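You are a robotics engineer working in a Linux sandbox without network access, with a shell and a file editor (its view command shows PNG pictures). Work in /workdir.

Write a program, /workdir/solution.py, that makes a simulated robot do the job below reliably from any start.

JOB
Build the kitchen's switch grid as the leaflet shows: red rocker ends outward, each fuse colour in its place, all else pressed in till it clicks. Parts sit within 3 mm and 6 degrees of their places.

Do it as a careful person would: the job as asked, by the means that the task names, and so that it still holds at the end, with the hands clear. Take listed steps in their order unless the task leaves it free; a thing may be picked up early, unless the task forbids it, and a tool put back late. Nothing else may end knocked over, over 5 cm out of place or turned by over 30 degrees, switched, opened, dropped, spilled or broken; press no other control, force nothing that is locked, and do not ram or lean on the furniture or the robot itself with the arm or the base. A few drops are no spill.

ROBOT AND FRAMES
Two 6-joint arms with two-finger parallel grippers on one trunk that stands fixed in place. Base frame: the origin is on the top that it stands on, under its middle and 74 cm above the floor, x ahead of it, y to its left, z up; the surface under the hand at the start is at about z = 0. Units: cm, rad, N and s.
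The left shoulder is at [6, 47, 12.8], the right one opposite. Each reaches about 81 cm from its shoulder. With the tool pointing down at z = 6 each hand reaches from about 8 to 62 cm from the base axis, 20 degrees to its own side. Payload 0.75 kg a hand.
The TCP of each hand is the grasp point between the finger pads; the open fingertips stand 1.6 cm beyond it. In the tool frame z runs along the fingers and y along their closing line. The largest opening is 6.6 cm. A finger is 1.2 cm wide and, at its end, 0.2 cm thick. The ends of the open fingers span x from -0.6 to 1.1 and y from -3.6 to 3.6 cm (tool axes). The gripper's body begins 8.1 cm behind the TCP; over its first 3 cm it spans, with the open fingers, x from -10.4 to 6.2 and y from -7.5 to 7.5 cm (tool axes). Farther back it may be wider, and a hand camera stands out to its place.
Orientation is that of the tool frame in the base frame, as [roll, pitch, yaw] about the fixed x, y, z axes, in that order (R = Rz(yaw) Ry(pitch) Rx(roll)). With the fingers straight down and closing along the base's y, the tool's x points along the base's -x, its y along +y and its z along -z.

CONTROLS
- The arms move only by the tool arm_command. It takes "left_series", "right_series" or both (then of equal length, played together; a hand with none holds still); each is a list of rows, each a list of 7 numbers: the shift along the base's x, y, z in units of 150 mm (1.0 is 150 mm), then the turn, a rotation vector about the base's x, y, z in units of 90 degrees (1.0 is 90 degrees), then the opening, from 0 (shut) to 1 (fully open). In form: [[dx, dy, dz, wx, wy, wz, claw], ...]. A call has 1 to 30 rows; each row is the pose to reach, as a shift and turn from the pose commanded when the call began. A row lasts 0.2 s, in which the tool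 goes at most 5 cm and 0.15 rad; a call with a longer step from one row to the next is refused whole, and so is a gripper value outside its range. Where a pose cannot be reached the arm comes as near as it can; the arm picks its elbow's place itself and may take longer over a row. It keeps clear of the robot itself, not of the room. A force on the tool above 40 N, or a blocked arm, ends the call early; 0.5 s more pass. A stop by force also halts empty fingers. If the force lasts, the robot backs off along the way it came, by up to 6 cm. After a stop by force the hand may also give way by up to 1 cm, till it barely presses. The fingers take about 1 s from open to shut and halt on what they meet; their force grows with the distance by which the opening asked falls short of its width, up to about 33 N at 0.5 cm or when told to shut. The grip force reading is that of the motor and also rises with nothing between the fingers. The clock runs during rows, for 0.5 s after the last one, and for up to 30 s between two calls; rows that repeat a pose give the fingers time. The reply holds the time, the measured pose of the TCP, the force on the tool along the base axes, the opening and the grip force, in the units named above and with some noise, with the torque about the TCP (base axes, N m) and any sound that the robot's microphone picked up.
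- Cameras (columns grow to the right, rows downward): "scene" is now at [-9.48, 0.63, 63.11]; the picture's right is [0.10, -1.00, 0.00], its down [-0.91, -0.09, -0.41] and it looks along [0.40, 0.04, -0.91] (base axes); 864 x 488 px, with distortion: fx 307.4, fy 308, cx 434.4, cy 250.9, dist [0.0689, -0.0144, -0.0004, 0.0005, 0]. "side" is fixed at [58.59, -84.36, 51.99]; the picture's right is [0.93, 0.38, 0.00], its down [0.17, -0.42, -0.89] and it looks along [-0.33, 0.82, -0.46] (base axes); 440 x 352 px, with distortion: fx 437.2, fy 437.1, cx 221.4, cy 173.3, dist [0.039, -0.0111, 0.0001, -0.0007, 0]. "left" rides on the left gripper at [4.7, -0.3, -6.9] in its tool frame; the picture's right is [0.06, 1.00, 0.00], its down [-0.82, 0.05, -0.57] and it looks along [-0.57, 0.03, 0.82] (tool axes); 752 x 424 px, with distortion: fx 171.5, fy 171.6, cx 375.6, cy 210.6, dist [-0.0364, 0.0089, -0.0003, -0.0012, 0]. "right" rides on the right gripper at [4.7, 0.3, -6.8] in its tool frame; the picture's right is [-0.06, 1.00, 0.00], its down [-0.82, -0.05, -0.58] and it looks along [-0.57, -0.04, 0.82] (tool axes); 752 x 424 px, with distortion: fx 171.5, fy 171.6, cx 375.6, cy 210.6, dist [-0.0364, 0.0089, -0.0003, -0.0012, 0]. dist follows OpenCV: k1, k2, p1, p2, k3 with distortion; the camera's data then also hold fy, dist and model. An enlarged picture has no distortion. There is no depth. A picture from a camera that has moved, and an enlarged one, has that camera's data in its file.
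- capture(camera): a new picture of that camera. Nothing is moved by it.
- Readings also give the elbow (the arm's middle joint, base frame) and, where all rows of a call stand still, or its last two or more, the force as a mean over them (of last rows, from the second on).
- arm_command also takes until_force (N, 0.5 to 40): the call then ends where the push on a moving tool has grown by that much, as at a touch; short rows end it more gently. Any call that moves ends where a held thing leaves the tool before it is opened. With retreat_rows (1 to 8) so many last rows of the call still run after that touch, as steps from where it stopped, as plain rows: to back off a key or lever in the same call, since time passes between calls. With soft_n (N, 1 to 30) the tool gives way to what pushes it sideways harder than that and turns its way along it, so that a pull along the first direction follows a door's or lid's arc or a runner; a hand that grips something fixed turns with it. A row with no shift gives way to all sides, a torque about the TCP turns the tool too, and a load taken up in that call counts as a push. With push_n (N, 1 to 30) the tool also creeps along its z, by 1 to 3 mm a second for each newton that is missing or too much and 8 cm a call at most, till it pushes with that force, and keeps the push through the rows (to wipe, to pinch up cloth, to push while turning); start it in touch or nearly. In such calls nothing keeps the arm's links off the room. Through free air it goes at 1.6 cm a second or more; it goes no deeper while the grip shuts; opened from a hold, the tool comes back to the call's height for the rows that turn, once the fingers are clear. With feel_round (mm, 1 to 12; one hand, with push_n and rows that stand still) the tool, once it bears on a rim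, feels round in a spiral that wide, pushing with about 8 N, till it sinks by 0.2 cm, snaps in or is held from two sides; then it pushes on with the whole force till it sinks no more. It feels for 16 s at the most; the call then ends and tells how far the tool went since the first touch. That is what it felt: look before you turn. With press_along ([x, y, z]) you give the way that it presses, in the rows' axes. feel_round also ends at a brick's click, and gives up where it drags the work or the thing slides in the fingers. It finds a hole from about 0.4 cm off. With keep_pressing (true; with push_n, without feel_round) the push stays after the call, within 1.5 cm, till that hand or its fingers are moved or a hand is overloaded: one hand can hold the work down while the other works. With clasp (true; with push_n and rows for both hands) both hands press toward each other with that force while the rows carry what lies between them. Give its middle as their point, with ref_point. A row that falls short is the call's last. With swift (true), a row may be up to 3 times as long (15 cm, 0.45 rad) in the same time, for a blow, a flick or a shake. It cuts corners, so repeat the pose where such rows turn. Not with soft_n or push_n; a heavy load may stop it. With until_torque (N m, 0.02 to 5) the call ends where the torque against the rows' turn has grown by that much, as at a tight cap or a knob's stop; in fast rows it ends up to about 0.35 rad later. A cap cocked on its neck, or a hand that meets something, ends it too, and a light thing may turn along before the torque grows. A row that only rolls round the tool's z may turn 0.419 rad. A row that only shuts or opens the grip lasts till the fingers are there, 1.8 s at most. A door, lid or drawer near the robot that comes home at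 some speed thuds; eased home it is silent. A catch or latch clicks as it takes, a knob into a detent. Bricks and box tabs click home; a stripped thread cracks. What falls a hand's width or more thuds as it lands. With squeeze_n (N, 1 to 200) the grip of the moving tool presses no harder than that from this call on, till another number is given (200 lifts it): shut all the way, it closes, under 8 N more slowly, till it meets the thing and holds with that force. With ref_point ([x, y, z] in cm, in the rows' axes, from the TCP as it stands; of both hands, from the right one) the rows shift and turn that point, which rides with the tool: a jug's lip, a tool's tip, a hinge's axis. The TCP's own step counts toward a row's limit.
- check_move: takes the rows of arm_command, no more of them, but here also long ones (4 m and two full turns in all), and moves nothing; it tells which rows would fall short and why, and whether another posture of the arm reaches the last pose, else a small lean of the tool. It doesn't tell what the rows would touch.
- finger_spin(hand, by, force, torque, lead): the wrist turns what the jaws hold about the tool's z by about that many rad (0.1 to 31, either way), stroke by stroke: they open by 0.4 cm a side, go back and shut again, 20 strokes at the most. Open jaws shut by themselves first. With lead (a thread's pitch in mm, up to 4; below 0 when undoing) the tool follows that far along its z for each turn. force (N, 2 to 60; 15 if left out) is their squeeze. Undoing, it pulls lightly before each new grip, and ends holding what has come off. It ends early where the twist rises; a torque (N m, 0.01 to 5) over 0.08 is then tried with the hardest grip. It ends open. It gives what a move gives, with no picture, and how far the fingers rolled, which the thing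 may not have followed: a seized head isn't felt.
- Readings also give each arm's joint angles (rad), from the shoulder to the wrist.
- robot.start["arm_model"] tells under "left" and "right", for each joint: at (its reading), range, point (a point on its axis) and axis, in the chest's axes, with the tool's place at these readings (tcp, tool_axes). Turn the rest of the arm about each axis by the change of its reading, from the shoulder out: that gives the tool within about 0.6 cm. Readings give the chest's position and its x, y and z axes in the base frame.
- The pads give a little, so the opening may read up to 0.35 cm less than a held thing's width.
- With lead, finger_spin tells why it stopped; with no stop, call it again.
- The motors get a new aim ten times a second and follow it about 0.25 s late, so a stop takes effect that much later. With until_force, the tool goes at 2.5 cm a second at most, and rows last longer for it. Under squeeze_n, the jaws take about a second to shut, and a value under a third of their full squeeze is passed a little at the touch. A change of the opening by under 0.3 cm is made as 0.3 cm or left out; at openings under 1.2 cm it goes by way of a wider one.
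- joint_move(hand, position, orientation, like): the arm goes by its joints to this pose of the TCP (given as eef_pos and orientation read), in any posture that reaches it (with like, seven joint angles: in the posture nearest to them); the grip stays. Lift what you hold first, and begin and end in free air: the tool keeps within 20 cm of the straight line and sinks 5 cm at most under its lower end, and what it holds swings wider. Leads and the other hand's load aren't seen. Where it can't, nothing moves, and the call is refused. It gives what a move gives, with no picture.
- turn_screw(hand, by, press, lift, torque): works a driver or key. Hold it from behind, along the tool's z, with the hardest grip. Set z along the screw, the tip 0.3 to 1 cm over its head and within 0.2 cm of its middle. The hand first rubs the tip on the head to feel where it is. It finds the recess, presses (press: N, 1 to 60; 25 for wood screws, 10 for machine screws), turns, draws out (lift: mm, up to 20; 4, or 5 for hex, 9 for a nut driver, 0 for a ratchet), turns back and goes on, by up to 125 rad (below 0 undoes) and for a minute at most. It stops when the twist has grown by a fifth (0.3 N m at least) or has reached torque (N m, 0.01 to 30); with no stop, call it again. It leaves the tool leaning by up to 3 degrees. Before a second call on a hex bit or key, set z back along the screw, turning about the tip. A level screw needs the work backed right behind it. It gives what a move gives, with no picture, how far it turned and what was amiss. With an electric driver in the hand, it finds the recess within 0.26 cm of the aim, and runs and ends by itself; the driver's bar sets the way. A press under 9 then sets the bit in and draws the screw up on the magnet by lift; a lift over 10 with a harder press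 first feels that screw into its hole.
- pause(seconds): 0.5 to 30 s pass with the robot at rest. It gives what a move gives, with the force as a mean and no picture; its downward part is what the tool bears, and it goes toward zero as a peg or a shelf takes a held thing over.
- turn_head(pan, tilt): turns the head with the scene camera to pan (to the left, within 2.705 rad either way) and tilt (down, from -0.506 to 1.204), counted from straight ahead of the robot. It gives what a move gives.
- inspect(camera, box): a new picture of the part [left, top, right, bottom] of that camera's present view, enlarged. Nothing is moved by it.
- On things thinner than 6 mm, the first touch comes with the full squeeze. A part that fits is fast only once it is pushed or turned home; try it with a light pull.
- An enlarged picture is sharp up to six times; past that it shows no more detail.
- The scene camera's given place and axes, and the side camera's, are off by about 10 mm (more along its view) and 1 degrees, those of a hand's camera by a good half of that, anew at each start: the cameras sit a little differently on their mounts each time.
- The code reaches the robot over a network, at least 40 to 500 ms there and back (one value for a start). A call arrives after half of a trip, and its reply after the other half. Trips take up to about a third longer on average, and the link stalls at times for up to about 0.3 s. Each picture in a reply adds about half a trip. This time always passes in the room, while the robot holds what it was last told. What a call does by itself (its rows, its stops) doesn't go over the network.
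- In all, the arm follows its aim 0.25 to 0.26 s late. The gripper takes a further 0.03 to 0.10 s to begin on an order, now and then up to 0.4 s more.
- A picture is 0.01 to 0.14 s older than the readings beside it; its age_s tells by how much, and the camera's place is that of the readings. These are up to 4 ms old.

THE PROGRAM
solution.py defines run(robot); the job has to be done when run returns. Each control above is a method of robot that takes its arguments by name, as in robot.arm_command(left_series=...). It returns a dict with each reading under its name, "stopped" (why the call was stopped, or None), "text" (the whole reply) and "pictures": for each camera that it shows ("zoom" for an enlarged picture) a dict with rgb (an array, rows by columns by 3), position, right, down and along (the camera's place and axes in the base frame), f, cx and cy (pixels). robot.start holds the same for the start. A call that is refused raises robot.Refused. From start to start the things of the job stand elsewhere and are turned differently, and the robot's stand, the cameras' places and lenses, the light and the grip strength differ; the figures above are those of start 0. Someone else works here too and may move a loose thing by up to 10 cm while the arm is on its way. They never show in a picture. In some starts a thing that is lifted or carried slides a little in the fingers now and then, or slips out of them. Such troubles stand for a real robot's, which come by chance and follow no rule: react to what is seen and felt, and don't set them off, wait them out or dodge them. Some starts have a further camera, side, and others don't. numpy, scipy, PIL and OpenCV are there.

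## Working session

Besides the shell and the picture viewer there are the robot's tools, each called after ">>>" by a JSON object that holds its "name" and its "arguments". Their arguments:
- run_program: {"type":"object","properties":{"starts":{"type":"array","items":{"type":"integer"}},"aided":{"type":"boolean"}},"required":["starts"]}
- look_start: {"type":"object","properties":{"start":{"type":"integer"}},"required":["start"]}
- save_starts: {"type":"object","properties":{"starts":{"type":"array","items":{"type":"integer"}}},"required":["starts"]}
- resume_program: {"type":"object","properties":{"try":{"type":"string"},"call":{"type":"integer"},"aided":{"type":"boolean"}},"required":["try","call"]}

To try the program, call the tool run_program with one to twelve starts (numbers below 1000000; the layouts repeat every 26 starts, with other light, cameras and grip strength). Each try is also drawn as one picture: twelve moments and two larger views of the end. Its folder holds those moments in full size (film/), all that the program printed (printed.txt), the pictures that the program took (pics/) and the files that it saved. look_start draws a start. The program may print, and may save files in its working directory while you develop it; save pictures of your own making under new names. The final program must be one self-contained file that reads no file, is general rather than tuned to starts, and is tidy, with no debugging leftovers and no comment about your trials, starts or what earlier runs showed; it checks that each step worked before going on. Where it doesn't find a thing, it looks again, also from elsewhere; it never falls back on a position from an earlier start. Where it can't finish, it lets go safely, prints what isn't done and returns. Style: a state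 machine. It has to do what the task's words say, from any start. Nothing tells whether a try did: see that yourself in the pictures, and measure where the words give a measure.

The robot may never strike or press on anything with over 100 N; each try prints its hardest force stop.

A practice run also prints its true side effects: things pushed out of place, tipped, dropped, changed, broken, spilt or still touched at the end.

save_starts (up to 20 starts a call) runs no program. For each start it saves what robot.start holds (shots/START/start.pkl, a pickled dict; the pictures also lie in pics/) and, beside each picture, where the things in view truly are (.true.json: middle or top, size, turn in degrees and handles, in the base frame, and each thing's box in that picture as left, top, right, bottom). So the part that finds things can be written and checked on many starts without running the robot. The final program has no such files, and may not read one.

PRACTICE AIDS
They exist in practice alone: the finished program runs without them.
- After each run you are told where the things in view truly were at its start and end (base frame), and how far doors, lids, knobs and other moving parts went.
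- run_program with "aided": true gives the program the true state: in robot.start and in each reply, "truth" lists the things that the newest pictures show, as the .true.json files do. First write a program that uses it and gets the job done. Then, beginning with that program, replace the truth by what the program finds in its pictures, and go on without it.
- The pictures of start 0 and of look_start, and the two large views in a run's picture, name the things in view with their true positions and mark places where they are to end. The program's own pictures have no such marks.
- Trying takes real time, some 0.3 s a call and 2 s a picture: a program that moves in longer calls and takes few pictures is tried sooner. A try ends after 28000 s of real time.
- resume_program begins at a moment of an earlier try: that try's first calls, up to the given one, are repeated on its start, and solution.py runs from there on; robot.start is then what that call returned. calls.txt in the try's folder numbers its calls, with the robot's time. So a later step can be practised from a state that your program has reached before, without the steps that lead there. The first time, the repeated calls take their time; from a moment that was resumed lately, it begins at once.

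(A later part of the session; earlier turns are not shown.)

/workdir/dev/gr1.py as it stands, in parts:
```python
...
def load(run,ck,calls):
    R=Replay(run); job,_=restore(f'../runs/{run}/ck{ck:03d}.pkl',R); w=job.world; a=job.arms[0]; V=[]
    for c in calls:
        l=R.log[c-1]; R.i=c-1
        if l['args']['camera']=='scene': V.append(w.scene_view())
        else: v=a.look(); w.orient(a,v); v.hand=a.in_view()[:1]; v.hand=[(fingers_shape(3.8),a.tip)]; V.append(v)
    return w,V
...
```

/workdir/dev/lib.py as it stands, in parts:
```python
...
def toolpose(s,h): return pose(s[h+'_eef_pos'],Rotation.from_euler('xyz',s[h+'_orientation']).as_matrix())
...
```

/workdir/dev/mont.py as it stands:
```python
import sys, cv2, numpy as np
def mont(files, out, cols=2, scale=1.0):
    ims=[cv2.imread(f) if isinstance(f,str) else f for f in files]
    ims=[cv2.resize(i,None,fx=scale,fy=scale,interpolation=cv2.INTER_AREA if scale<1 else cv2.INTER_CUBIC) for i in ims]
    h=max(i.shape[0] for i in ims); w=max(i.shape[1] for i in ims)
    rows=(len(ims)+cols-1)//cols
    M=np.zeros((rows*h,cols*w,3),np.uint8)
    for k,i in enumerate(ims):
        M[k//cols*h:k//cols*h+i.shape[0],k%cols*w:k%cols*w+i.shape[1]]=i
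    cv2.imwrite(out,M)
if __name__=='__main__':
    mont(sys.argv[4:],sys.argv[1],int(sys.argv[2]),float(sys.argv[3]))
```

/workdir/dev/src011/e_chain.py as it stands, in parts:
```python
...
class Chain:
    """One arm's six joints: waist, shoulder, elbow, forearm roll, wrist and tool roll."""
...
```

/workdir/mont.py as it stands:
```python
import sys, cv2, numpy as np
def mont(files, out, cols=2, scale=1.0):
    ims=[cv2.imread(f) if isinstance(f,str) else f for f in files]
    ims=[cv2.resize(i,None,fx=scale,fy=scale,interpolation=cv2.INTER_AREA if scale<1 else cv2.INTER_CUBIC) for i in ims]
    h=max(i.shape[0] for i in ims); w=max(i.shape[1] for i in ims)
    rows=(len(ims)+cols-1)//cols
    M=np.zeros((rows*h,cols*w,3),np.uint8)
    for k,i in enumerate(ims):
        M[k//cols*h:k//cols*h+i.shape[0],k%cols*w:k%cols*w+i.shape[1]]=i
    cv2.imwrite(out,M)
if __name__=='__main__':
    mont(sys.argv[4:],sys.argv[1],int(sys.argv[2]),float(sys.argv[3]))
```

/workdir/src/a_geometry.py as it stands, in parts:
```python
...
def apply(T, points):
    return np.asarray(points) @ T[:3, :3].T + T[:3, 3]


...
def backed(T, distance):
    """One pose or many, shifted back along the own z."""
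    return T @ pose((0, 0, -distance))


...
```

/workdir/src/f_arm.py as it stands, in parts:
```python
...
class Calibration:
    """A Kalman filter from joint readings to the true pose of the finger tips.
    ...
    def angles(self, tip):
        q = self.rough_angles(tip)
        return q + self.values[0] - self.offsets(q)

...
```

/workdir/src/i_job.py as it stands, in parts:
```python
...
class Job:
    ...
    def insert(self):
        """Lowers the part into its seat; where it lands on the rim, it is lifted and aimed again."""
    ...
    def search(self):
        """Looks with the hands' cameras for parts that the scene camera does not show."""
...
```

```bash
cd /workdir; python dev/tr.py 014_start60 445 478 | cut -c1-200; sed -n '/^\[445 /,/^\[478 /p' runs/014_start60/printed.txt | grep -v variants | cut -c1-260
```

```text
445 choose/approach l n8 [22.01, 38.92, 8.85] slant 38 F[-3, 0, 0] w5.77 g0  stopped in row 8 (left hand): the arm was blocked (arm near the robot'
446 recover l n2 [21.69, 38.99, 12.37] slant 38 F[0, -1, -2] w6.47 g0  
447  l n9 [23.4, 45.96, 25.54] slant 1 F[0, 1, -2] w6.47 g0  
448  inspect
449  inspect
450  inspect
451  inspect
452  inspect
453  inspect
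454  inspect
455  inspect
456 choose/approach l n10 [21.52, 39.52, 7.28] slant 40 F[1, -1, 2] w5.77 g0  
457  inspect
458 grasp l n2 [21.42, 39.47, 7.04] slant 40 F[0, -1, 2] w5.77 g0  
459  l n1 [21.4, 39.46, 7.01] slant 40 F[0, -1, 2] w5.77 g0  
460  l n3 [21.85, 43.03, 12.05] slant 38 F[-2, -1, -2] w5.77 g0  
461 choose/approach l n11 [21.96, 41.05, 9.9] slant 23 F[4, 1, 1] w5.77 g0  
462  l n3 [21.77, 40.92, 8.01] slant 23 F[0, 1, 1] w5.77 g0  
463  inspect
464 grasp l n2 [21.51, 40.06, 6.46] slant 22 F[1, 0, 2] w5.77 g0  
465  l n1 [21.52, 39.98, 6.42] slant 22 F[0, 1, 2] w5.77 g0  
466  l n3 [21.67, 42.53, 11.66] slant 22 F[0, -1, -2] w5.77 g0  
467 choose/approach l n3 [20.81, 41.27, 8.25] slant 43 F[1, 0, 2] w5.77 g0  
468  inspect
469 grasp l n2 [20.78, 41.27, 8.22] slant 43 F[2, 0, 2] w5.77 g0  
470  l n1 [20.77, 41.26, 8.22] slant 43 F[1, 0, 2] w5.77 g0  
471  l n4 [20.63, 46.33, 14.96] slant 42 F[0, -1, -4] w5.77 g0  
472 choose/approach l n11 [21.07, 43.22, 21.66] slant 41 F[2, 3, 2] w5.77 g0  
473  l n5 [20.82, 42.69, 9.78] slant 42 F[0, 1, 2] w5.77 g0  
474  inspect
475 grasp l n2 [20.64, 41.99, 8.83] slant 42 F[0, 1, 2] w5.77 g0  
476  l n1 [20.64, 41.89, 8.76] slant 42 F[0, 1, 2] w5.77 g0  
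477  l n4 [20.24, 47.22, 15.04] slant 41 F[-1, -2, -3] w5.77 g0  
478 choose/approach l n3 [20.17, 44.28, 9.64] slant 55 F[0, 2, 2] w4.37 g0  
[445 540s cpu115] choose
[445 540s cpu115] approach
  PLAN left switch [22.1 35.5  2.4] tilt 85 w4.6 slant 43 -> -42 spot [25.  34.   3.6] cost 3.7
   TEXT stops so far: 1 | stopped in row 8 (left hand): the arm was blocked (arm near the robot's body); the commanded pose is now the measured one
approach: the left arm was stopped: stopped in row 8 (left hand): the arm was blocked (arm near the robot's body); the commanded pose is now the measured one
TROUBLE Trouble
[446 542s cpu115] recover
  follow housing [ 0.03 -0.01  0.    0.   -0.   -0.  ] 0.52
  follow plate [ 0.13 -0.07 -0.16 -0.   -0.    0.  ] 0.46
  holder     [ 31.4 -37.1   1.8] tilt 111 q1.44 sup0.66
  switch     [22.1 35.7  2.4] tilt  86 q1.34 sup0.51
  holder     [ 21.3 -26.3   3. ] tilt   0 q1.31 sup0.51
  holder     [ 20.6 -21.1   2.4] tilt  86 q1.24 sup0.50
  holder     [ 23.4 -34.5   2.4] tilt  85 q1.25 sup0.49
  brown fuse [ 22.2 -30.1   3. ] tilt   0 q1.23 sup0.57
  red fuse   [ 15.9 -15.4   3. ] tilt   0 q1.20 sup0.35
  brown fuse [ 31.8 -11.2   1.8] tilt   0 q0.83 sup0.42
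  black fuse [ 20.5 -16.8   3.1] tilt  32 q0.75 sup0.33
[456 546s cpu125] choose
[456 546s cpu125] approach
  PLAN left switch [22.1 35.7  2.4] tilt 86 w4.6 slant 44 -> -42 spot [25.  36.   3.6] cost 3.7
   TEXT stops so far: 1
    orient left blur 8 tries 0 sup 0.53 n 107 [-0.7 -0.6  0.1  1.8  2.9  0.8]
    examine switch q1.00 sup0.48 spill0.02 tilt 86 True rest 0.00 [-0.5 -0.2  0.1 -0.3  0.   0.1]
[458 560s cpu126] grasp
   TEXT stops so far: 1
   TEXT stops so far: 1
    landed [-15.    2.7 -44.8   1.1   2.1  -3.6] [ 0.  -1.1  2.4]
[461 564s cpu126] choose
[461 564s cpu126] approach
  PLAN left switch [22.  35.7  2.4] tilt 86 w4.6 slant -23 -> 63 spot [25.  36.   3.6] cost 5.0
    orient left blur 6 tries 0 sup 0.89 n 58 [-0.2 -0.2  0.1 -2.5  0.5 -0.3]
    examine switch q1.28 sup0.46 spill0.02 tilt 86 True rest 0.00 [-0.2  0.7  0.   0.2 -0.  -0.3]
[464 568s cpu126] grasp
   TEXT stops so far: 1
   TEXT stops so far: 1
    landed [ -3.1  -0.8 -42.4   0.2   1.6  -1.8] [-0.4  0.7  1.8]
[467 572s cpu126] choose
[467 572s cpu127] approach
  PLAN left switch [22.  35.8  2.4] tilt 86 w4.6 slant -44 -> 42 spot [25.  34.   3.6] cost 6.9
   TEXT stops so far: 1
    orient left blur 6 tries 0 sup 0.61 n 74 [-0.2 -0.5  0.1 -2.3 -0.1 -2.1]
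    examine switch q1.21 sup0.48 spill0.02 tilt 86 True rest 0.00 [ 0.2  0.1  0.   0.   0.  -0.1]
[469 574s cpu127] grasp
   TEXT stops so far: 1
   TEXT stops so far: 1
    landed [ 18.4   3.8 -65.6  -0.3   1.   -1.7] [ 1.3 -0.3  1.9]
[472 578s cpu127] choose
[472 578s cpu128] approach
  PLAN left switch [22.  35.8  2.4] tilt 86 w4.6 slant 44 -> -42 spot [25.  36.   3.6] cost 9.7
    orient left blur 7 tries 0 sup 0.56 n 117 [-0.4 -0.   0.4  1.3  2.   1.6]
    examine switch q1.07 sup0.49 spill0.02 tilt 86 True rest 0.00 [ 0.  -0.7 -0.  -0.1  0.   0.3]
[475 583s cpu128] grasp
   TEXT stops so far: 1
   TEXT stops so far: 1
    landed [-10.8  -5.6 -74.1   0.5  -0.   -1.6] [0.2 0.8 2. ]
[478 587s cpu128] choose
```

```bash
cd /workdir; python - <<'E'
import pickle
d=pickle.load(open('runs/014_start60/log.pkl','rb'))
for i in (445,459,465):
    print(i, d['log'][i]['reply']['text']); print()
E
grep -l check_move runs/*/calls.txt | head; grep -h -A3 check_move runs/*/printed.txt | head -20; sed -n '/^\[845 /,/^\[861 /p' runs/014_start54/printed.txt | grep -v variants | cut -c1-200;  python dev/tr.py 014_start54 845 861 | cut -c1-200
```

```text
445 time_s: 542.1
left_eef_pos: [22.01, 38.92, 8.85]
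left_orientation: [3.138, 0.676, 1.36]
left_ft_force: [-3.3, -0.3, -0.5]
left_moment: [-0.04, -0.1, 0.02]
left_grip_width: 5.77
left_gripper_force: 0.0
left_joint angles: [-0.22, -0.344, 0.0, 2.585, 0.635, 1.285, -2.306]
left_elbow: [1.58, 46.01, 43.1]
left hand out of reach, approached as far as the arm can: row 7 (row 7: the arm would meet the robot's body; short by 1.3 cm and 0.0 rad)
right_eef_pos: [24.62, -44.41, 25.55]
right_orientation: [-3.128, 0.049, 3.122]
right_ft_force: [0.4, -0.6, 0.1]
right_moment: [-0.02, 0.01, 0.01]
right_grip_width: 6.59
right_gripper_force: 0.0
right_joint angles: [0.161, -0.59, 0.0, 2.012, -0.023, 1.676, 0.176]
right_elbow: [-5.59, -48.91, 41.0]
left joints allow a turn about the tool's z of: [0.698, -5.236]
chest position: [-0.03, -0.01, 12.8]
chest axes: [[1.0, 0.0, 0.0], [0.0, 1.0, 0.0], [0.0, 0.0, 1.0]]
head pan, tilt: [0.0, 1.0]
stops so far: 1
stopped in row 8 (left hand): the arm was blocked (arm near the robot's body); the commanded pose is now the measured one

459 time_s: 562.3
left_eef_pos: [21.4, 39.46, 7.01]
left_orientation: [-3.066, 0.7, 1.551]
left_ft_force: [0.0, -1.1, 2.4]
left_moment: [-0.03, 0.04, -0.01]
left_grip_width: 5.77
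left_gripper_force: 0.1
left_joint angles: [-0.297, -0.312, 0.0, 2.656, 0.674, 1.225, -2.292]
left_elbow: [2.6, 46.0, 43.21]
left hand out of reach, approached as far as the arm can: row 1 (row 1: the arm would meet the robot's body; short by 3.1 cm and 0.035 rad)
right_eef_pos: [24.62, -44.41, 25.55]
right_orientation: [-3.128, 0.049, 3.122]
right_ft_force: [-0.3, 1.3, 0.0]
right_moment: [0.0, 0.0, 0.01]
right_grip_width: 6.59
right_gripper_force: 0.0
right_joint angles: [0.161, -0.59, 0.0, 2.012, -0.023, 1.676, 0.176]
right_elbow: [-5.59, -48.91, 41.0]
left joints allow a turn about the tool's z of: [0.698, -2.967]
chest position: [-0.03, -0.01, 12.8]
chest axes: [[1.0, 0.0, 0.0], [0.0, 1.0, 0.0], [0.0, 0.0, 1.0]]
head pan, tilt: [0.0, 1.0]
stops so far: 1

465 time_s: 570.6
left_eef_pos: [21.52, 39.98, 6.42]
left_orientation: [3.129, -0.391, -1.644]
left_ft_force: [-0.4, 0.7, 1.8]
left_moment: [0.01, 0.05, -0.06]
left_grip_width: 5.77
left_gripper_force: 0.1
left_joint angles: [-0.035, -0.463, 0.0, 2.655, 0.449, 1.054, 1.215]
left_elbow: [-2.12, 46.7, 42.31]
left hand out of reach, approached as far as the arm can: row 1 (row 1: the arm would meet the robot's body; short by 2.7 cm and 0.035 rad)
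right_eef_pos: [24.62, -44.41, 25.55]
right_orientation: [-3.128, 0.049, 3.122]
right_ft_force: [0.1, 0.1, 0.2]
right_moment: [-0.02, -0.01, 0.01]
right_grip_width: 6.59
right_gripper_force: 0.2
right_joint angles: [0.161, -0.59, 0.0, 2.012, -0.023, 1.676, 0.176]
right_elbow: [-5.59, -48.91, 41.0]
left joints allow a turn about the tool's z of: [4.189, -1.745]
chest position: [-0.03, -0.01, 12.8]
chest axes: [[1.0, 0.0, 0.0], [0.0, 1.0, 0.0], [0.0, 0.0, 1.0]]
head pan, tilt: [0.0, 1.0]
stops so far: 1

[845 1074s cpu202] choose
[845 1074s cpu202] approach
  PLAN right red fuse [ 13.7 -25.5   0.6] tilt 85 w2.0 slant 43 -> -42 spot [ 11.  -26.    2.7] cost 2.7
   TEXT stops so far: 5, the hardest at 43 N
    orient right blur 12 tries 2 sup 0.24 n 25 [-1.9  0.4  1.   3.7  7.3 -3.9]
    examine red fuse q1.45 sup0.61 spill0.04 tilt 85 True rest 0.00 [ 1.9  0.6 -0.1 -0.1  0.1  0.4]
[847 1077s cpu203] grasp
   TEXT stops so far: 5, the hardest at 43 N
   TEXT stops so far: 5, the hardest at 43 N
    landed [ -1.8  -0.9 -35.2  -0.1   0.2   0.4] [-0.6  0.4  2.4]
[850 1081s cpu203] choose
[850 1081s cpu204] approach
  PLAN right red fuse [ 13.9 -25.4   0.6] tilt 85 w2.0 slant -36 -> 49 spot [ 11.  -24.    2.7] cost 3.7
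    orient right blur 7 tries 0 sup 0.42 n 213 [1.4 0.7 0.3 0.  7.7 1.2]
    examine red fuse q1.51 sup0.57 spill0.06 tilt 85 True rest 0.00 [-1.4 -1.   0.1  0.1 -0.   0. ]
[853 1087s cpu204] grasp
   TEXT stops so far: 5, the hardest at 43 N
   TEXT stops so far: 5, the hardest at 43 N
    landed [ -2.4   1.2 -33.7   0.1   0.1  -0.1] [-0.5 -0.5  2.3]
[856 1090s cpu204] choose
[856 1090s cpu205] approach
  PLAN right red fuse [ 13.8 -25.5   0.6] tilt 85 w2.0 slant -22 -> 63 spot [ 27.  -22.    3.9] cost 5.1
    orient right blur 6 tries 0 sup 0.41 n 99 [-0.3  0.4 -0.   1.3  1.4  0.4]
    examine red fuse q1.44 sup0.47 spill0.06 tilt 86 True rest 0.00 [-0.1  0.3 -0.1  0.  -0.1  0.1]
[858 1093s cpu205] grasp
    landed [ -6.1   1.7 -12.6  -0.2  -0.4  -0.3] [0.1 1.3 2.5]
[861 1097s cpu205] choose
845 choose/approach r n9 [12.29, -28.42, 4.45] slant 42 F[0, 1, 3] w3.18 g0  
846  inspect
847 grasp r n2 [12.3, -28.44, 4.43] slant 42 F[0, 1, 2] w3.18 g0  
848  r n1 [12.31, -28.45, 4.42] slant 42 F[-1, 0, 2] w3.18 g0  
849  r n3 [8.8, -29.95, 8.24] slant 41 F[1, -1, -3] w3.18 g0  
850 choose/approach r n12 [10.37, -29.07, 20.86] slant 36 F[-1, 1, -1] w3.18 g0  
851  r n5 [10.64, -29.24, 5.57] slant 36 F[-1, 1, 2] w3.18 g0  
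852  inspect
853 grasp r n2 [11.35, -28.89, 4.36] slant 36 F[-1, 1, 3] w3.18 g0  
854  r n1 [11.71, -28.75, 3.93] slant 36 F[0, 0, 2] w3.18 g0  
855  r n3 [8.58, -30.34, 7.76] slant 35 F[1, -1, -2] w3.18 g0  
856 choose/approach r n6 [11.05, -28.94, 5.76] slant 21 F[-1, -1, 2] w3.18 g0  
857  inspect
858 grasp r n2 [11.82, -28.7, 4.45] slant 21 F[-1, 0, 2] w3.18 g0  
859  r n1 [12.8, -28.14, 2.53] slant 21 F[0, 1, 2] w3.18 g0  
860  r n3 [11.07, -29.0, 5.68] slant 21 F[0, 1, -3] w3.18 g0  
861 choose/approach r n11 [11.39, -29.27, 5.61] slant 28 F[0, 1, 2] w3.18 g0  
```

```bash
cd /workdir; cat > dev/sc.py <<'E'
import sys; sys.path.insert(0,'/workdir/dev')
from lib import *
import re
rows=[];ok=[]
for f in sorted(glob.glob('runs/01[1-9]_*/log.pkl')):
    d=pickle.load(open(f,'rb'))
    if 'start' not in d or 'arm_model' not in d['start']: continue
    for i,l in enumerate(d['log']):
        r=l['reply']
        if l['name']!='arm_command': continue
        for h in ('left','right'):
            if h+'_series' not in l['args']: continue
            m=re.search(h+r' hand out of reach[^\n]*',r['text']); n=len(l['args'][h+'_series'])
            q=np.array(r[h+'_joint angles'])[[0,1,3,4,5,6]]
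            if m:
                last=re.findall(r'row (\d+): ([^;]*); short by (\S+) cm',m[0])
                rows.append((f[5:16],i,h,q,n,last[-1] if last else m[0]))
            else: ok.append(q)
import collections
print(collections.Counter(r[5][1] if isinstance(r[5],tuple) else r[5][:80] for r in rows))
seen=[]
for r in rows:
    if any(np.abs(r[3]-s).max()<0.1 for s in seen): continue
    seen.append(r[3]); print(r[0],r[1],r[2],r[3],r[4],r[5])
ok=np.array(ok); print(len(ok)); print(ok[np.argsort(-ok[:,2])[:15]])
print(d['start']['arm_model']['left']['range'])
E
OMP_NUM_THREADS=1 python dev/sc.py | cut -c1-200
```

```text
Counter({"the arm would meet the robot's body": 135, 'joint 6 at its end (1 is at the shoulder)': 2})
014_start54 845 right [ 2.011 -0.312  2.815 -0.991  0.949  2.36 ] 9 ('8', "the arm would meet the robot's body", '0.9')
014_start54 853 right [ 1.957 -0.386  2.798 -0.85   0.904 -0.977] 2 ('2', "the arm would meet the robot's body", '0.7')
014_start54 861 right [ 1.819 -0.469  2.733 -0.642  0.93  -0.079] 11 ('6', "the arm would meet the robot's body", '0.1')
014_start54 867 right [ 2.231 -0.298  2.716 -0.799  1.23  -2.19 ] 7 ('6', "the arm would meet the robot's body", '0.8')
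014_start54 871 right [ 2.625 -0.368  2.602 -0.698  1.6   -3.056] 10 ('10', 'joint 6 at its end (1 is at the shoulder)', '1.0')
014_start54 876 right [ 1.688 -0.368  2.698 -0.574  0.845 -1.962] 2 ('2', "the arm would meet the robot's body", '0.4')
014_start54 879 right [ 2.117 -0.52   2.819 -0.878  1.068  1.815] 7 ('6', "the arm would meet the robot's body", '1.3')
014_start54 884 right [ 1.916 -0.469  2.756 -0.791  0.976 -1.204] 15 ('14', "the arm would meet the robot's body", '2.6')
014_start54 928 right [ 2.025 -0.442  2.714 -0.737  1.096 -1.477] 9 ('8', "the arm would meet the robot's body", '1.6')
014_start60 341 left [-0.164 -0.229  2.784  1.056  1.026 -2.447] 8 ('7', "the arm would meet the robot's body", '0.5')
014_start60 402 left [-0.449 -0.08   2.555  0.613  1.361 -2.318] 10 ('7', "the arm would meet the robot's body", '0.5')
014_start60 404 left [-0.482 -0.033  2.641  0.716  1.292 -2.56 ] 3 ('3', "the arm would meet the robot's body", '0.3')
014_start60 445 left [-0.22  -0.344  2.585  0.635  1.285 -2.306] 8 ('7', "the arm would meet the robot's body", '1.3')
014_start60 464 left [-0.038 -0.464  2.653  0.447  1.059  1.215] 2 ('2', "the arm would meet the robot's body", '0.8')
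014_start60 467 left [-0.435 -0.312  2.628  0.627  1.347  0.744] 3 ('2', "the arm would meet the robot's body", '1.3')
014_start60 475 left [-0.471 -0.344  2.62   0.602  1.379 -2.393] 2 ('2', "the arm would meet the robot's body", '3.0')
014_start60 478 left [-0.698 -0.147  2.567  0.595  1.553 -2.623] 3 ('2', "the arm would meet the robot's body", '0.8')
014_start60 535 left [-0.546 -0.326  2.604  0.574  1.421  0.691] 5 ('4', "the arm would meet the robot's body", '0.5')
014_start64 276 left [-0.333 -0.187  2.782  1.051  1.206 -2.58 ] 9 ('8', "the arm would meet the robot's body", '2.1')
014_start64 285 left [-0.11  -0.234  2.761  0.986  0.96   0.799] 1 ('1', "the arm would meet the robot's body", '1.4')
014_start64 310 left [-0.209  0.007  2.686  1.061  1.185 -2.667] 2 ('2', "the arm would meet the robot's body", '1.3')
014_start64 317 left [-0.33  -0.072  2.724  1.03   1.216 -2.639] 3 ('2', "the arm would meet the robot's body", '1.0')
2855
[[ 1.892 -0.206  2.841 -1.182  0.826  2.365]
 [ 2.004 -0.333  2.841 -1.012  0.932  2.173]
 [ 2.046 -0.37   2.829 -0.976  0.969  2.142]
 [ 2.072 -0.365  2.824 -0.946  0.995  2.18 ]
 [ 2.103 -0.344  2.806 -0.935  1.035  2.32 ]
 [ 1.93  -0.36   2.803 -0.876  0.864 -0.967]
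 [ 0.03  -0.218  2.786  1.127  0.848 -2.353]
 [ 2.244 -0.48   2.786 -0.806  1.162  2.073]
 [ 0.03  -0.208  2.784  1.141  0.846 -2.372]
 [ 0.031 -0.206  2.782  1.141  0.843 -2.365]
 [ 2.025 -0.436  2.78  -0.799  0.99  -0.993]
 [ 2.26  -0.492  2.779 -0.824  1.197  1.967]
 [ 2.028 -0.436  2.775 -0.789  0.984 -1.025]
 [ 2.068 -0.435  2.775 -0.864  1.079  1.972]
 [-0.068 -0.298  2.773  0.997  0.939 -2.267]]
[[-3.05433, 3.05433], [-1.81514, 1.22173], [0.0, 0.0], [0.03491, 3.10669], [-3.05433, 3.05433], [-1.8326, 2.19911], [-3.05433, 3.05433]]
```

```bash
cd /workdir; cat >> dev/sc.py <<'E'
ch={h:Chain(d['start']['arm_model'][h],np.array(d['start']['chest position'])) for h in ('left','right')}
c=ch['left']; print(c.shoulder,c.upper,c.fore,c.hand)
def feat(r,h):
    T=toolpose(r,h); c=ch[h]; w=backed(T,c.hand)[:3,3]-c.shoulder; g=backed(T,10)[:3,3]-c.shoulder
    B=apply(T@Calibration.TIP,BODY)-c.shoulder
    return np.r_[np.hypot(*w[:2]),w[2],np.linalg.norm(w),np.hypot(*g[:2]),np.hypot(B[:,0],B[:,1]).min(),c.angles(T)[2]]
A=[];Bk=[]
for f in sorted(glob.glob('runs/014_*/log.pkl')):
    d=pickle.load(open(f,'rb'))
    for i,l in enumerate(d['log']):
        r=l['reply']
        if l['name']!='arm_command': continue
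        for h in ('left','right'):
            if h+'_series' not in l['args']: continue
            n=len(l['args'][h+'_series'])
            m=re.search(h+r' hand out of reach[^\n]*',r['text'])
            if m and 'body' in m[0]:
                Bk.append(np.r_[feat(r,h),i,re.findall(r'\d+',m[0].split('(')[0])[-1]==str(n)])
            elif not m: A.append(feat(r,h))
A=np.array(A);Bk=np.array(Bk); Bk=Bk[Bk[:,-1]==1]
_,k=np.unique(Bk[:,:3].round(0),axis=0,return_index=True); print(Bk[k]); print(A[np.argsort(A[:,0])[:12]])
E
OMP_NUM_THREADS=1 python dev/sc.py | sed -n '/^\[\[-3.05/,$p' | cut -c1-200
```

```text
[[-3.05433, 3.05433], [-1.81514, 1.22173], [0.0, 0.0], [0.03491, 3.10669], [-3.05433, 3.05433], [-1.8326, 2.19911], [-3.05433, 3.05433]]
[ 6.  47.  12.8] 30.582665024487323 30.00280820190003 19.974128266334926
[[ 14.234   6.017  15.454  15.546   7.448   2.626 898.      1.   ]
 [ 14.31    6.248  15.614  15.749   7.658   2.621 847.      1.   ]
 [ 14.192   7.263  15.943  15.772   7.915   2.609 854.      1.   ]
 [ 14.232   7.694  16.179  15.646   7.739   2.601 853.      1.   ]
 [ 14.406   9.713  17.375  15.949   8.268   2.56  886.      1.   ]
 [ 15.435  10.129  18.462  15.824   8.778   2.523 931.      1.   ]
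 [ 16.018   3.891  16.484  16.245   8.211   2.591 278.      1.   ]
 [ 16.061   3.798  16.504  16.32    8.282   2.59  279.      1.   ]
 [ 15.608   5.397  16.515  16.705   8.611   2.59  343.      1.   ]
 [ 16.162   6.057  17.26   17.18    9.226   2.564 285.      1.   ]
 [ 16.342  12.125  20.349  16.229   8.42    2.457 464.      1.   ]
 [ 16.112  13.105  20.768  15.68    7.978   2.442 508.      1.   ]
 [ 15.771  13.776  20.94   15.372   7.657   2.436 492.      1.   ]
 [ 17.038   3.763  17.448  16.565   8.577   2.558 325.      1.   ]
 [ 16.951   9.424  19.394  17.816   8.146   2.49  926.      1.   ]
 [ 16.551   9.502  19.085  17.521   7.837   2.501 876.      1.   ]
 [ 17.946   9.476  20.294  16.327   8.456   2.459 458.      1.   ]
 [ 18.08    9.575  20.46   16.353   8.561   2.453 614.      1.   ]
 [ 18.398   9.999  20.939  15.759   7.958   2.436 469.      1.   ]
 [ 18.326  10.79   21.267  15.57    7.576   2.425 475.      1.   ]
 [ 17.899  11.955  21.524  15.439   7.364   2.415 486.      1.   ]
 [ 19.199   2.922  19.42   18.598  10.663   2.489 310.      1.   ]
 [ 18.812   9.383  21.022  16.207   8.401   2.433 681.      1.   ]
 [ 18.904  10.222  21.491  15.914   7.749   2.417 513.      1.   ]
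 [ 18.924  10.221  21.508  15.922   7.755   2.416 514.      1.   ]
 [ 18.836  11.033  21.83   15.616   7.373   2.405 502.      1.   ]
 [ 20.222   4.362  20.687  16.628   8.725   2.445 404.      1.   ]
 [ 21.484   6.421  22.423  16.655   8.356   2.384 688.      1.   ]
 [ 20.753   7.047  21.917  15.954   7.642   2.402 480.      1.   ]
 [ 21.495   6.724  22.522  16.353   8.067   2.38  520.      1.   ]
 [ 21.565   6.368  22.485  16.554   8.252   2.381 497.      1.   ]
 [ 21.592   6.481  22.543  16.72    8.421   2.379 687.      1.   ]
 [ 21.521   6.804  22.571  16.366   8.083   2.378 519.      1.   ]]
[[13.247 22.397 26.022 14.673  7.686  2.254]
 [13.588  6.134 14.909 15.274  7.528  2.645]
 [13.594 12.875 18.723 17.887  9.493  2.514]
 [13.63   6.843 15.252 15.209  7.394  2.633]
 [13.684  9.221 16.5   14.028  5.831  2.59 ]
 [13.688  9.529 16.678 14.053  6.04   2.584]
 [13.766  6.866 15.384 15.016  7.016  2.629]
 [13.787 12.028 18.297 18.271  9.742  2.528]
 [13.866 10.283 17.263 19.051  8.835  2.564]
 [13.991 12.528 18.78  14.279  8.162  2.512]
 [14.045 24.025 27.829 15.1    7.373  2.187]
 [14.062 11.196 17.974 14.39   6.418  2.54 ]]
```

```bash
cd /workdir; python dev/tr.py 014_start58 363 470 | grep -v 'inspect$' | cut -c1-170; sed -n '/^\[363 /,/^\[468 /p' runs/014_start58/printed.txt | grep -v -e orient -e TEXT -e housing| cut -c1-200
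```

```text
363 choose/approach r n8 [40.78, -17.22, 8.42] slant 13 F[-1, 0, 2] w3.14 g0  
365 grasp r n2 [40.86, -17.0, 7.19] slant 13 F[-3, -4, 0] w3.14 g0  
366  r n1 [41.32, -16.55, 5.71] slant 13 F[-1, -1, 1] w3.14 g0  
367  r n2 [41.38, -16.53, 5.43] slant 13 F[0, 0, 2] w1.88 g34    | carrier [41.4, -16.4, 3.0] y32 t0
368 line_up r n8 [36.95, 1.93, 13.74] slant 12 F[3, 4, 2] w1.88 g33    | carrier [37.0, 2.2, 11.4] y106 t1
370  r n1 [37.36, 1.57, 12.23] slant 12 F[-1, 0, 2] w1.88 g33    | carrier [37.3, 1.8, 9.9] y107 t1
371  inspect  | carrier [37.3, 1.7, 9.8] y107 t1
372  r n1 [37.35, 1.6, 11.48] slant 14 F[7, 9, 1] w1.88 g33    | carrier [37.3, 1.9, 9.2] y107 t2  | holder [37.3, 2.0, 5.8] y-73 t0
374  r n1 [37.14, 1.93, 12.18] slant 12 F[-6, -10, -2] w1.88 g33    | carrier [37.1, 2.1, 9.9] y107 t1
376  r n1 [37.53, 1.81, 12.3] slant 11 F[-6, -9, -2] w1.88 g33    | carrier [37.4, 1.9, 10.0] y108 t3
378 insert r n1 [37.42, 1.95, 10.75] slant 11 F[9, 12, 3] w1.88 g34    | carrier [37.3, 2.1, 8.4] y108 t3
379 push_home r n4 [37.39, 1.91, 9.17] slant 11 F[3, 6, 11] w1.88 g33    | carrier [37.3, 2.0, 6.8] y108 t3  | grommet [34.5, 0.4, 2.2] y-109 t0  | grommet [36.5, -6.2, 2
380  r n2 [37.39, 1.9, 9.15] slant 11 F[3, 5, 17] w1.88 g33    | carrier [37.3, 2.0, 6.8] y108 t2  | holder [38.1, -0.7, 5.8] y-73 t0
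381  r n2 [37.39, 1.9, 9.15] slant 11 F[-4, -4, 21] w1.88 g33  
382  r n2 [37.4, 1.9, 9.13] slant 11 F[1, 2, 33] w1.88 g33  
383  r n1 [37.4, 1.9, 9.12] slant 11 F[1, 2, 34] w1.88 g33  
384  r n1 [37.38, 1.88, 9.12] slant 11 F[-1, 0, 38] w1.88 g33  
385  r n5 [37.5, 1.67, 12.22] slant 11 F[-6, -8, -3] w2.58 g0    | carrier [37.3, 2.0, 6.8] y108 t0
387 press r n2 [37.13, 2.06, 11.8] slant 9 F[6, 8, 1] w0.00 g26  
388  r n1 [37.28, 2.15, 10.88] slant 9 F[6, 8, 1] w0.00 g26  
389  r n1 [37.28, 2.15, 10.87] slant 9 F[6, 8, 0] w0.00 g25  
390  r n1 [37.22, 2.03, 10.68] slant 9 F[7, 10, 2] w0.00 g26  
391  r n3 [37.16, 1.91, 10.13] slant 10 F[4, 6, 10] w0.00 g26  
392  r n2 [37.17, 1.9, 10.13] slant 10 F[-2, -4, 18] w0.00 g26  
393  r n2 [37.17, 1.9, 10.12] slant 10 F[-5, -7, 24] w0.00 g26    | carrier [37.3, 2.0, 6.8] y107 t0
394  r n2 [37.18, 1.89, 10.12] slant 10 F[3, 4, 38] w0.00 g26  
395  r n4 [37.12, 1.55, 12.92] slant 10 F[-3, -3, -2] w4.00 g0    | carrier [37.2, 2.0, 6.8] y108 t0
397 press r n2 [37.23, 1.71, 13.13] slant 10 F[-3, -5, -1] w0.00 g26  
398  r n1 [37.22, 1.93, 11.47] slant 10 F[0, 1, 2] w0.00 g26  
399  r n1 [37.26, 1.97, 11.23] slant 10 F[-6, -9, -2] w0.00 g26  
400  r n3 [37.19, 1.91, 10.11] slant 10 F[-4, -6, 13] w0.00 g26  
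401  r n2 [37.21, 1.93, 10.09] slant 10 F[-6, -10, 20] w0.00 g26  
402  r n2 [37.21, 1.93, 10.08] slant 10 F[2, 1, 29] w0.00 g26  
403  r n2 [37.22, 1.93, 10.07] slant 10 F[-8, -13, 31] w0.00 g26    | holder [39.7, -6.0, 5.8] y107 t0
404  r n1 [37.21, 1.98, 10.14] slant 10 F[3, 4, 2] w0.00 g0  stopped in row 1 (right hand): the force on the tool passed its limit 
405  r n2 [37.85, 2.29, 13.93] slant 11 F[-7, -9, -2] w3.92 g0  
407 choose/approach r n5 [35.45, -16.41, 8.53] slant 6 F[2, 2, 2] w3.22 g0  
409 grasp r n2 [34.95, -16.27, 7.52] slant 6 F[1, -1, 2] w3.22 g0  
410  r n1 [34.89, -16.1, 5.66] slant 6 F[0, 1, 2] w3.22 g0  
411  r n2 [34.88, -16.05, 5.55] slant 6 F[2, 0, 6] w1.88 g33    | carrier [34.9, -16.3, 3.0] y-74 t0
412 line_up r n5 [38.48, -3.3, 13.78] slant 6 F[-4, -4, -2] w1.88 g34    | carrier [38.6, -3.5, 11.3] y-73 t0
414  r n1 [39.05, -3.2, 12.43] slant 6 F[1, 2, 2] w1.88 g33    | carrier [39.1, -3.4, 9.9] y-73 t1
415  inspect  | carrier [39.2, -3.4, 9.9] y-73 t1
416 insert r n1 [38.98, -3.18, 11.89] slant 6 F[5, 5, 8] w1.88 g33    | carrier [39.1, -3.3, 9.4] y-74 t1  | holder [38.9, -3.3, 5.8] y107 t0
417  r n2 [38.98, -3.19, 11.88] slant 6 F[4, 4, 13] w1.88 g33  
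418  r n1 [38.68, -3.15, 12.71] slant 6 F[-3, -3, -2] w1.88 g33    | carrier [38.8, -3.3, 10.2] y-74 t1
419  r n2 [38.76, -3.16, 11.65] slant 6 F[4, 3, 2] w1.88 g33    | carrier [38.9, -3.4, 9.1] y-74 t1
420 push_home r n5 [38.81, -3.2, 9.36] slant 6 F[2, 1, 15] w1.88 g32    | carrier [38.9, -3.4, 6.8] y-74 t1
421  r n1 [38.82, -3.2, 9.36] slant 6 F[0, 0, 16] w1.88 g33  
422  r n2 [38.82, -3.21, 9.34] slant 6 F[5, 4, 26] w1.88 g34  
423  r n2 [38.82, -3.2, 9.32] slant 6 F[-3, -4, 28] w1.88 g33    | carrier [38.9, -3.4, 6.8] y-74 t0
424  r n1 [38.82, -3.19, 9.31] slant 6 F[-4, -7, 34] w1.88 g32  
425  r n1 [38.82, -3.19, 9.31] slant 6 F[-4, -5, 37] w1.88 g33  
426  r n5 [38.9, -3.21, 12.41] slant 6 F[0, 0, -1] w2.58 g0    | carrier [38.9, -3.3, 6.8] y-74 t0
428 press r n3 [38.54, -2.78, 12.43] slant 0 F[-6, -9, -3] w0.00 g26  
429  r n1 [38.89, -3.0, 11.12] slant 1 F[4, 6, 2] w0.00 g26  
430  r n3 [38.83, -3.2, 10.07] slant 1 F[3, 2, 12] w0.00 g26  
431  r n2 [38.84, -3.19, 10.06] slant 1 F[-7, -12, 19] w0.00 g26  
432  r n2 [38.85, -3.18, 10.06] slant 1 F[-2, -3, 29] w0.00 g26  
433  r n1 [38.85, -3.18, 10.06] slant 1 F[1, -2, 35] w0.00 g25  
434  r n3 [38.95, -3.0, 12.88] slant 1 F[-6, -9, -3] w4.00 g0    | carrier [38.9, -3.3, 6.8] y-73 t0
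436 press r n2 [39.01, -2.92, 12.09] slant 1 F[6, 8, 1] w0.00 g26  
437  r n1 [38.9, -2.95, 10.37] slant 1 F[7, 9, 1] w0.00 g26  
438  r n1 [38.87, -2.96, 10.4] slant 1 F[5, 7, 0] w0.00 g26  
439  r n1 [38.75, -3.07, 10.94] slant 1 F[7, 10, 1] w0.00 g26  
440  r n3 [38.68, -3.12, 10.07] slant 1 F[3, 5, 11] w0.00 g26  
441  r n2 [38.69, -3.11, 10.06] slant 1 F[-6, -8, 16] w0.00 g26  
442  r n2 [38.7, -3.11, 10.05] slant 1 F[2, 2, 30] w0.00 g25  
443  r n1 [38.71, -3.1, 10.04] slant 1 F[3, 4, 35] w0.00 g26  
444  r n3 [38.68, -3.03, 13.51] slant 0 F[-5, -7, -2] w4.00 g0  
446 choose/approach r n6 [41.63, -37.84, 9.17] slant 1 F[5, 1, -1] w3.19 g0  
448 grasp r n2 [41.67, -38.31, 8.03] slant 1 F[1, 1, 2] w3.19 g0  
449  r n1 [41.7, -38.32, 5.86] slant 0 F[1, 1, 2] w3.19 g0  
450  r n1 [41.69, -38.36, 5.7] slant 0 F[0, 0, 2] w3.19 g0  
451  r n2 [41.71, -38.37, 5.65] slant 0 F[-1, 0, 3] w1.88 g33  
452 line_up r n8 [39.38, -5.75, 14.58] slant 1 F[1, 2, 3] w1.88 g33    | carrier [39.5, -5.9, 12.0] y-73 t1
454  r n1 [39.87, -6.19, 12.35] slant 1 F[-1, 1, 3] w1.88 g33    | carrier [39.9, -6.4, 9.8] y-74 t1
455  inspect  | carrier [40.0, -6.4, 9.8] y-74 t1
456  r n1 [39.73, -6.01, 12.15] slant 1 F[6, 6, 1] w1.88 g33    | carrier [39.8, -6.2, 9.6] y-74 t1
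458 insert r n2 [39.69, -6.06, 11.93] slant 0 F[-2, -2, 8] w1.88 g33    | carrier [39.7, -6.3, 9.4] y-73 t1
459  r n1 [39.72, -6.06, 11.91] slant 0 F[1, 0, 16] w1.88 g33    | carrier [39.7, -6.3, 9.3] y-73 t0
460  r n1 [39.5, -6.03, 12.16] slant 1 F[-5, -7, -2] w1.88 g32    | carrier [39.5, -6.3, 9.6] y-73 t1
461  r n2 [39.67, -5.78, 11.49] slant 1 F[0, 0, 2] w1.88 g33    | carrier [39.7, -6.0, 8.9] y-73 t1
462 push_home r n4 [39.69, -5.85, 9.38] slant 1 F[2, 2, 14] w1.88 g33    | carrier [38.8, -3.3, 6.8] y-73 t0  | carrier [39.7, -6.0, 6.8] y-73 t1
463  r n1 [39.68, -5.86, 9.37] slant 0 F[5, 5, 16] w1.88 g33    | carrier [39.7, -6.0, 6.8] y-73 t0
464  r n2 [39.68, -5.86, 9.36] slant 1 F[-5, -7, 24] w1.88 g33  
465  r n1 [39.68, -5.86, 9.34] slant 1 F[1, 2, 36] w1.88 g33  
466  r n5 [39.51, -6.09, 11.85] slant 1 F[0, 0, -3] w2.58 g0  
468 choose/approach r n13 [23.03, -39.59, 7.59] slant 14 F[1, 2, 2] w3.19 g0  
470 grasp r n2 [22.98, -39.93, 6.53] slant 15 F[0, 1, 2] w3.19 g0  
[363 466s cpu69] choose
[363 466s cpu69] approach
  PLAN right black fuse [ 41.3 -14.9   3. ] tilt 0 w2.0 slant 14 -> 14 seat [37.2  3.8  7.5] cost 0.8
    variants [('black fuse', 6.46), ('red fuse', -0.72), ('brown fuse', -1.2)]
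    examine black fuse q1.13 sup0.49 spill0.02 tilt 0 True rest 0.00 [ 0.5 -0.7 -0.1  0.1 -0.1 -2.3]
[365 468s cpu69] grasp
    landed [ 0.5  1.3  0.7 -0.2  0.1 -0.3] [-0.8 -0.7  1.2]
    width 1.88 of 2.00 [ 0.5  1.1  3.6 -0.2  0.1 -0.1]
[368 472s cpu69] line_up
    hold sup 0.47 n 188 q1.08 [-2.1 -0.1  2.3  0.2 -0.4  0.4]
    over [-3.4  2.2  1.8  0.3 -0.5 -0.8]
    hold sup 0.50 n 189 q1.06 [ 0.2  0.2 -0.2  0.3  2.9 -0.1]
    over [ 0.2 -2.4 -0.7 -3.1 -1.  -0.3]
    hold sup 0.47 n 189 q1.03 [ 0.5  0.1 -1.1  0.6 -3.2 -0.7]
    over [ 0.2 -2.  -5.7  2.4  0.8  0.1]
    hold sup 0.46 n 187 q1.09 [-1.4  0.1  2.3  1.9 -0.6  0.7]
    over [-2.8  2.4 -0.9  1.  -1.4 -0.9]
    hold sup 0.47 n 186 q1.10 [-0.   0.   0.  -0.3 -0.5  0.6]
    over [ 1.   0.8 -0.   0.1  0.5 -0.6]
[378 479s cpu71] insert
    peck 0 2.0 [  0.8   1.3 -12. ] [ 8.6 11.9  3.4]
[379 481s cpu71] push_home
    push 7 [ 0.4  1.  -0.8 -0.  -0.1 -0. ] [ 3.3  6.  10.8] 1.88
    push 14 [ 0.4  0.9 -1.   0.1 -0.2 -0. ] [ 3.2  4.6 16.6] 1.88
    push 21 [ 0.4  0.9 -0.9  0.2 -0.2 -0.1] [-3.5 -4.1 21.4] 1.88
    push 28 [ 0.5  0.9 -1.1  0.2 -0.2 -0.1] [ 1.2  2.1 32.9] 1.88
    push 30 [ 0.5  0.9 -1.2  0.2 -0.2 -0.1] [ 1.   2.4 34.3] 1.88
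    push 32 [ 0.3  0.7 -1.2  0.2 -0.2  0.2] [-0.8  0.2 37.9] 1.88
[386 488s cpu71] check_seat
    seat sup 0.71 q1.06 [-0.   1.1 -1.5 -0.7 -0.3  0.2]
[387 488s cpu71] press
    push 7 [-0.4 -1.3  0.9  0.2 -0.2  0.4] [4.3 6.3 9.5] 0.0
    push 14 [-0.3 -1.4  0.9  0.1 -0.2  0.2] [-1.7 -3.5 17.6] 0.0
    push 21 [-0.3 -1.4  0.8  0.1 -0.2 -0.1] [-4.7 -6.9 23.8] 0.0
    push 28 [-0.2 -1.5  0.8  0.1 -0.2 -0. ] [ 2.6  4.1 38.3] 0.0
[396 499s cpu71] check_seat
    seat sup 0.71 q1.08 [-0.8  0.6 -1.5 -0.4 -0.2  0.5]
[397 499s cpu72] press
    push 7 [-0.2 -1.3  0.7  0.1  0.1 -0.1] [-4.2 -5.8 12.6] 0.0
    push 14 [-0.1 -1.2  0.5 -0.2  0.3  0. ] [ -5.9 -10.   19.5] 0.0
    push 21 [-0.  -1.1  0.4 -0.   0.1 -0. ] [ 2.5  1.3 28.7] 0.0
    push 26 [ 0.1 -1.2  0.3 -0.3  0.2  0.1] [ -8.1 -12.7  30.9] 0.0
[406 510s cpu72] check_seat
    seat sup 0.70 q1.06 [-0.2  1.  -1.6  0.4 -0.1  0.3]
[407 510s cpu72] choose
[407 510s cpu72] approach
  PLAN right red fuse [ 34.9 -14.7   3. ] tilt 0 w2.0 slant 6 -> 7 seat [38.9 -1.5  7.5] cost 0.2
    variants [('red fuse', 6.57), ('brown fuse', -0.52), ('black fuse', -0.81)]
    examine red fuse q1.24 sup0.43 spill0.07 tilt 0 True rest 0.00 [ 1.6  0.2  0.   0.  -0.1  0.5]
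[409 512s cpu72] grasp
    landed [ 0.1  0.1  0.  -0.3  0.  -0. ] [0.2 0.6 1.9]
    width 1.88 of 2.00 [-0.3  0.1  1.2 -0.2 -0.1  0.1]
[412 515s cpu72] line_up
    hold sup 0.28 n 185 q1.00 [ 0.1  0.   2.6 -0.1  0.4  0.2]
    over [-3.5 -0.8 -0.6 -0.4  0.1  0.1]
    hold sup 0.28 n 185 q0.98 [-0.   0.   0.2 -0.2  0.3 -0.1]
    over [ 2.1  0.6 -0.9 -0.4  0.1  0.2]
[416 519s cpu74] insert
    peck 0 2.0 [ 2.1  0.1 -2.7] [4.7 4.7 7.8]
    peck 0 7.0 [ 2.1 -0.  -2.8] [ 3.6  4.2 12.8]
    peck 1 2.0 [-0.2 -0.1 -5.1] [3.9 3.1 2.2]
[420 523s cpu74] push_home
    push 7 [ 0.  -0.6 -0.9 -0.3  0.4 -0.1] [ 1.6  1.1 14.7] 1.88
    push 14 [ 0.1 -0.6 -0.9 -0.2  0.4 -0.1] [ 0.   0.3 15.5] 1.88
    push 21 [ 0.1 -0.7 -1.1 -0.2  0.4 -0.1] [ 5.3  4.3 25.9] 1.88
    push 28 [ 0.1 -0.6 -1.3 -0.1  0.2 -0.1] [-2.8 -3.8 28.4] 1.88
    push 33 [ 0.1 -0.5 -1.4 -0.1  0.2 -0.1] [-3.8 -6.8 33.5] 1.88
    push 35 [ 0.1 -0.5 -1.4 -0.1  0.2 -0.1] [-3.5 -4.6 36.8] 1.88
[427 532s cpu74] check_seat
    seat sup 0.26 q0.90 [-0.9  0.6 -0.3 -0.7 -0.1 -0.4]
[428 532s cpu74] press
    push 7 [ 0.5 -1.9  1.1 -0.2  0.  -0.2] [ 2.9  2.5 11.7] 0.0
    push 14 [ 0.6 -1.9  1.  -0.3  0.2 -0.2] [ -6.9 -11.9  19.2] 0.0
    push 21 [ 0.7 -1.8  1.  -0.3  0.2 -0.2] [-1.6 -3.4 29.2] 0.0
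    push 26 [ 0.7 -1.8  1.  -0.3  0.2 -0.2] [ 1.  -1.9 35.1] 0.0
[435 540s cpu74] check_seat
    seat sup 0.20 q0.80 [-0.9 -0.6  2.9 -0.1  0.  -0.2]
[436 540s cpu74] press
    push 7 [-1.  -1.1  1.1 -0.   0.1 -0. ] [ 2.6  5.2 10.6] 0.0
    push 14 [-0.9 -1.1  1.  -0.1  0.2 -0. ] [-5.6 -8.1 15.9] 0.0
    push 21 [-0.8 -1.1  0.9 -0.1  0.1 -0. ] [ 2.1  2.3 30.5] 0.0
    push 25 [-0.7 -0.9  0.8  0.   0.  -0. ] [ 3.3  4.  34.9] 0.0
[445 550s cpu74] check_seat
    seat sup 0.18 q0.78 [-1.  -0.8  3.8 -0.1  0.  -0.2]
[446 550s cpu74] choose
[446 550s cpu75] approach
  PLAN right brown fuse [ 41.5 -36.7   3. ] tilt 0 w2.0 slant 0 -> 0 seat [39.7 -4.2  7.5] cost 0.0
    variants [('brown fuse', 5.0), ('red fuse', -0.69), ('black fuse', -1.44)]
    examine brown fuse q1.06 sup0.46 spill0.10 tilt 0 True rest 0.00 [ 0.2 -0.6  0.1  0.  -0.1 -1.1]
[448 552s cpu75] grasp
    landed [-0.4 -0.2 -1.8 -0.1 -0.3  0. ] [1.  0.7 2.1]
    again  [-0.  -0.5 -0.2  0.  -0.2 -0.1] [-0.4  0.   2.4]
    width 1.88 of 2.00 [-0.1 -0.7  0.3  0.  -0.1 -0.1]
[452 557s cpu75] line_up
    hold sup 0.35 n 175 q0.74 [-1.1 -0.   2.  -0.2 -0.1  0.1]
    over [-2.4  1.4  7.2  0.6 -0.3  0. ]
    hold sup 0.36 n 175 q0.82 [-0.1  0.1  0.4  0.2  0.2 -0. ]
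    over [ 2.2 -3.1 -2.1 -0.7  0.1 -0.6]
    hold sup 0.34 n 175 q0.73 [-0.1 -0.2  0.   0.6  0.1  0.4]
    over [ 0.6 -1.1 -4.1 -0.3 -0.4 -0.8]
[458 562s cpu77] insert
    peck 0 2.0 [ 1.2 -2.4 -2.5] [-1.5 -2.4  8.3]
    peck 0 7.0 [ 1.4 -2.3 -2.7] [ 0.9  0.4 16.1]
    peck 1 2.0 [ 0.7  0.4 -6.8] [ 0.5 -0.4  1.5]
[462 566s cpu77] push_home
    push 7 [ 0.7 -0.5 -0.9 -0.1  0.2 -0. ] [ 2.2  1.7 14. ] 1.88
    push 14 [ 0.6 -0.5 -1.   0.1 -0.1  0. ] [ 4.6  4.8 16.2] 1.88
    push 21 [ 0.6 -0.6 -1.1 -0.   0.1  0. ] [-4.8 -7.  23.6] 1.88
    push 28 [ 0.6 -0.6 -1.3 -0.1  0.1  0. ] [ 1.4  1.8 35.9] 1.88
[467 572s cpu77] check_seat
    seat sup 0.41 q0.67 [-0.6  0.8 -1.6 -0.5 -0.1 -0.1]
[468 572s cpu77] choose
```

```bash
cd /workdir; ls runs | head -20; ls runs/001_*/pics runs/002_*/pics 2>/dev/null | head -40; ls start0/pics; cat start0/pics/000_scene.json | head -c 600; ls shots/0/pics; tail -c 1500 runs/014_start54/printed.txt | tr -s ' \n' | tail -5; ls runs/014_start54 | grep -v -e '^d[0-9]' -e '^ck'
```

```text
003_start0
004_start1
005_start0
006_start1
006_start2
006_start3
006_start4
006_start5
006_start6
007_start10
007_start13
007_start7
007_start8
008_start0
008_start7
009_start11
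009_start9
010_start1
010_start9
011_start0
000_left.json
000_left.png
000_right.json
000_right.png
000_scene.json
000_scene.png
000_side.json
000_side.png
{"position": [-9.48, 0.63, 63.11], "right": [0.0968, -0.9953, 0.0], "down": [-0.9099, -0.0885, -0.4053], "along": [0.4034, 0.0392, -0.9142], "f": 307.4, "cx": 434.4, "cy": 250.9, "fy": 308.0, "dist": [0.0689, -0.0144, -0.0004, 0.0005, 0], "model": "radial", "age_s": 0.046}000_left.json
000_left.png
000_left.true.json
000_right.json
000_right.png
000_right.true.json
000_scene.json
000_scene.png
000_scene.true.json
000_side.json
000_side.png
000_side.true.json
 
 
 
 
 
calls.txt
film
film.png
log.pkl
pics
printed.txt
solution.py
```

```bash
cd /workdir; ls runs/003_start0/pics runs/004_start1/pics | head -40; python - <<'E'
import json
d=json.load(open('shots/0/pics/000_scene.true.json'))
print(d.keys())
for t in d['things']:
    if 'carrier' in t['name'] or 'leaf' in t['name'] or 'plate' in t['name']: print(t)
E
```

```text
runs/003_start0/pics:
000_left.json
000_left.png
000_right.json
000_right.png
000_scene.json
000_scene.png
000_side.json
000_side.png
003_scene.json
003_scene.png
004_zoom.json
004_zoom.png
005_zoom.json
005_zoom.png
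006_zoom.json
006_zoom.png
007_zoom.json
007_zoom.png
008_zoom.json
008_zoom.png
010_scene.json
010_scene.png
011_zoom.json
011_zoom.png
012_zoom.json
012_zoom.png
013_zoom.json
013_zoom.png
014_zoom.json
014_zoom.png
015_zoom.json
015_zoom.png

runs/004_start1/pics:
000_left.json
000_left.png
000_right.json
000_right.png
000_scene.json
dict_keys(['time_s', 'things'])
{'name': 'fuse carrier', 'centre': [42.9, -37.5, 3.0], 'size': [1.4, 2.0, 3.6], 'yaw': 156.0, 'tilt': 0, 'foot_top_z': [1.2, 4.8], 'box': [617, 166, 635, 182]}
{'name': 'fuse carrier', 'centre': [47.6, -16.1, 3.0], 'size': [1.4, 2.0, 3.6], 'yaw': 25.0, 'tilt': 0, 'foot_top_z': [1.2, 4.8], 'box': [526, 144, 539, 158]}
{'name': 'fuse carrier', 'centre': [24.6, -14.0, 0.9], 'size': [1.4, 2.0, 3.6], 'yaw': -180.0, 'tilt': 86, 'foot_top_z': [-0.2, 2.1], 'box': [511, 231, 529, 241]}
{'name': 'fuse carrier', 'centre': [16.3, -28.3, 0.6], 'size': [1.4, 2.0, 3.6], 'yaw': -70.0, 'tilt': 86, 'foot_top_z': [-0.2, 1.5], 'box': [577, 273, 599, 287]}
```

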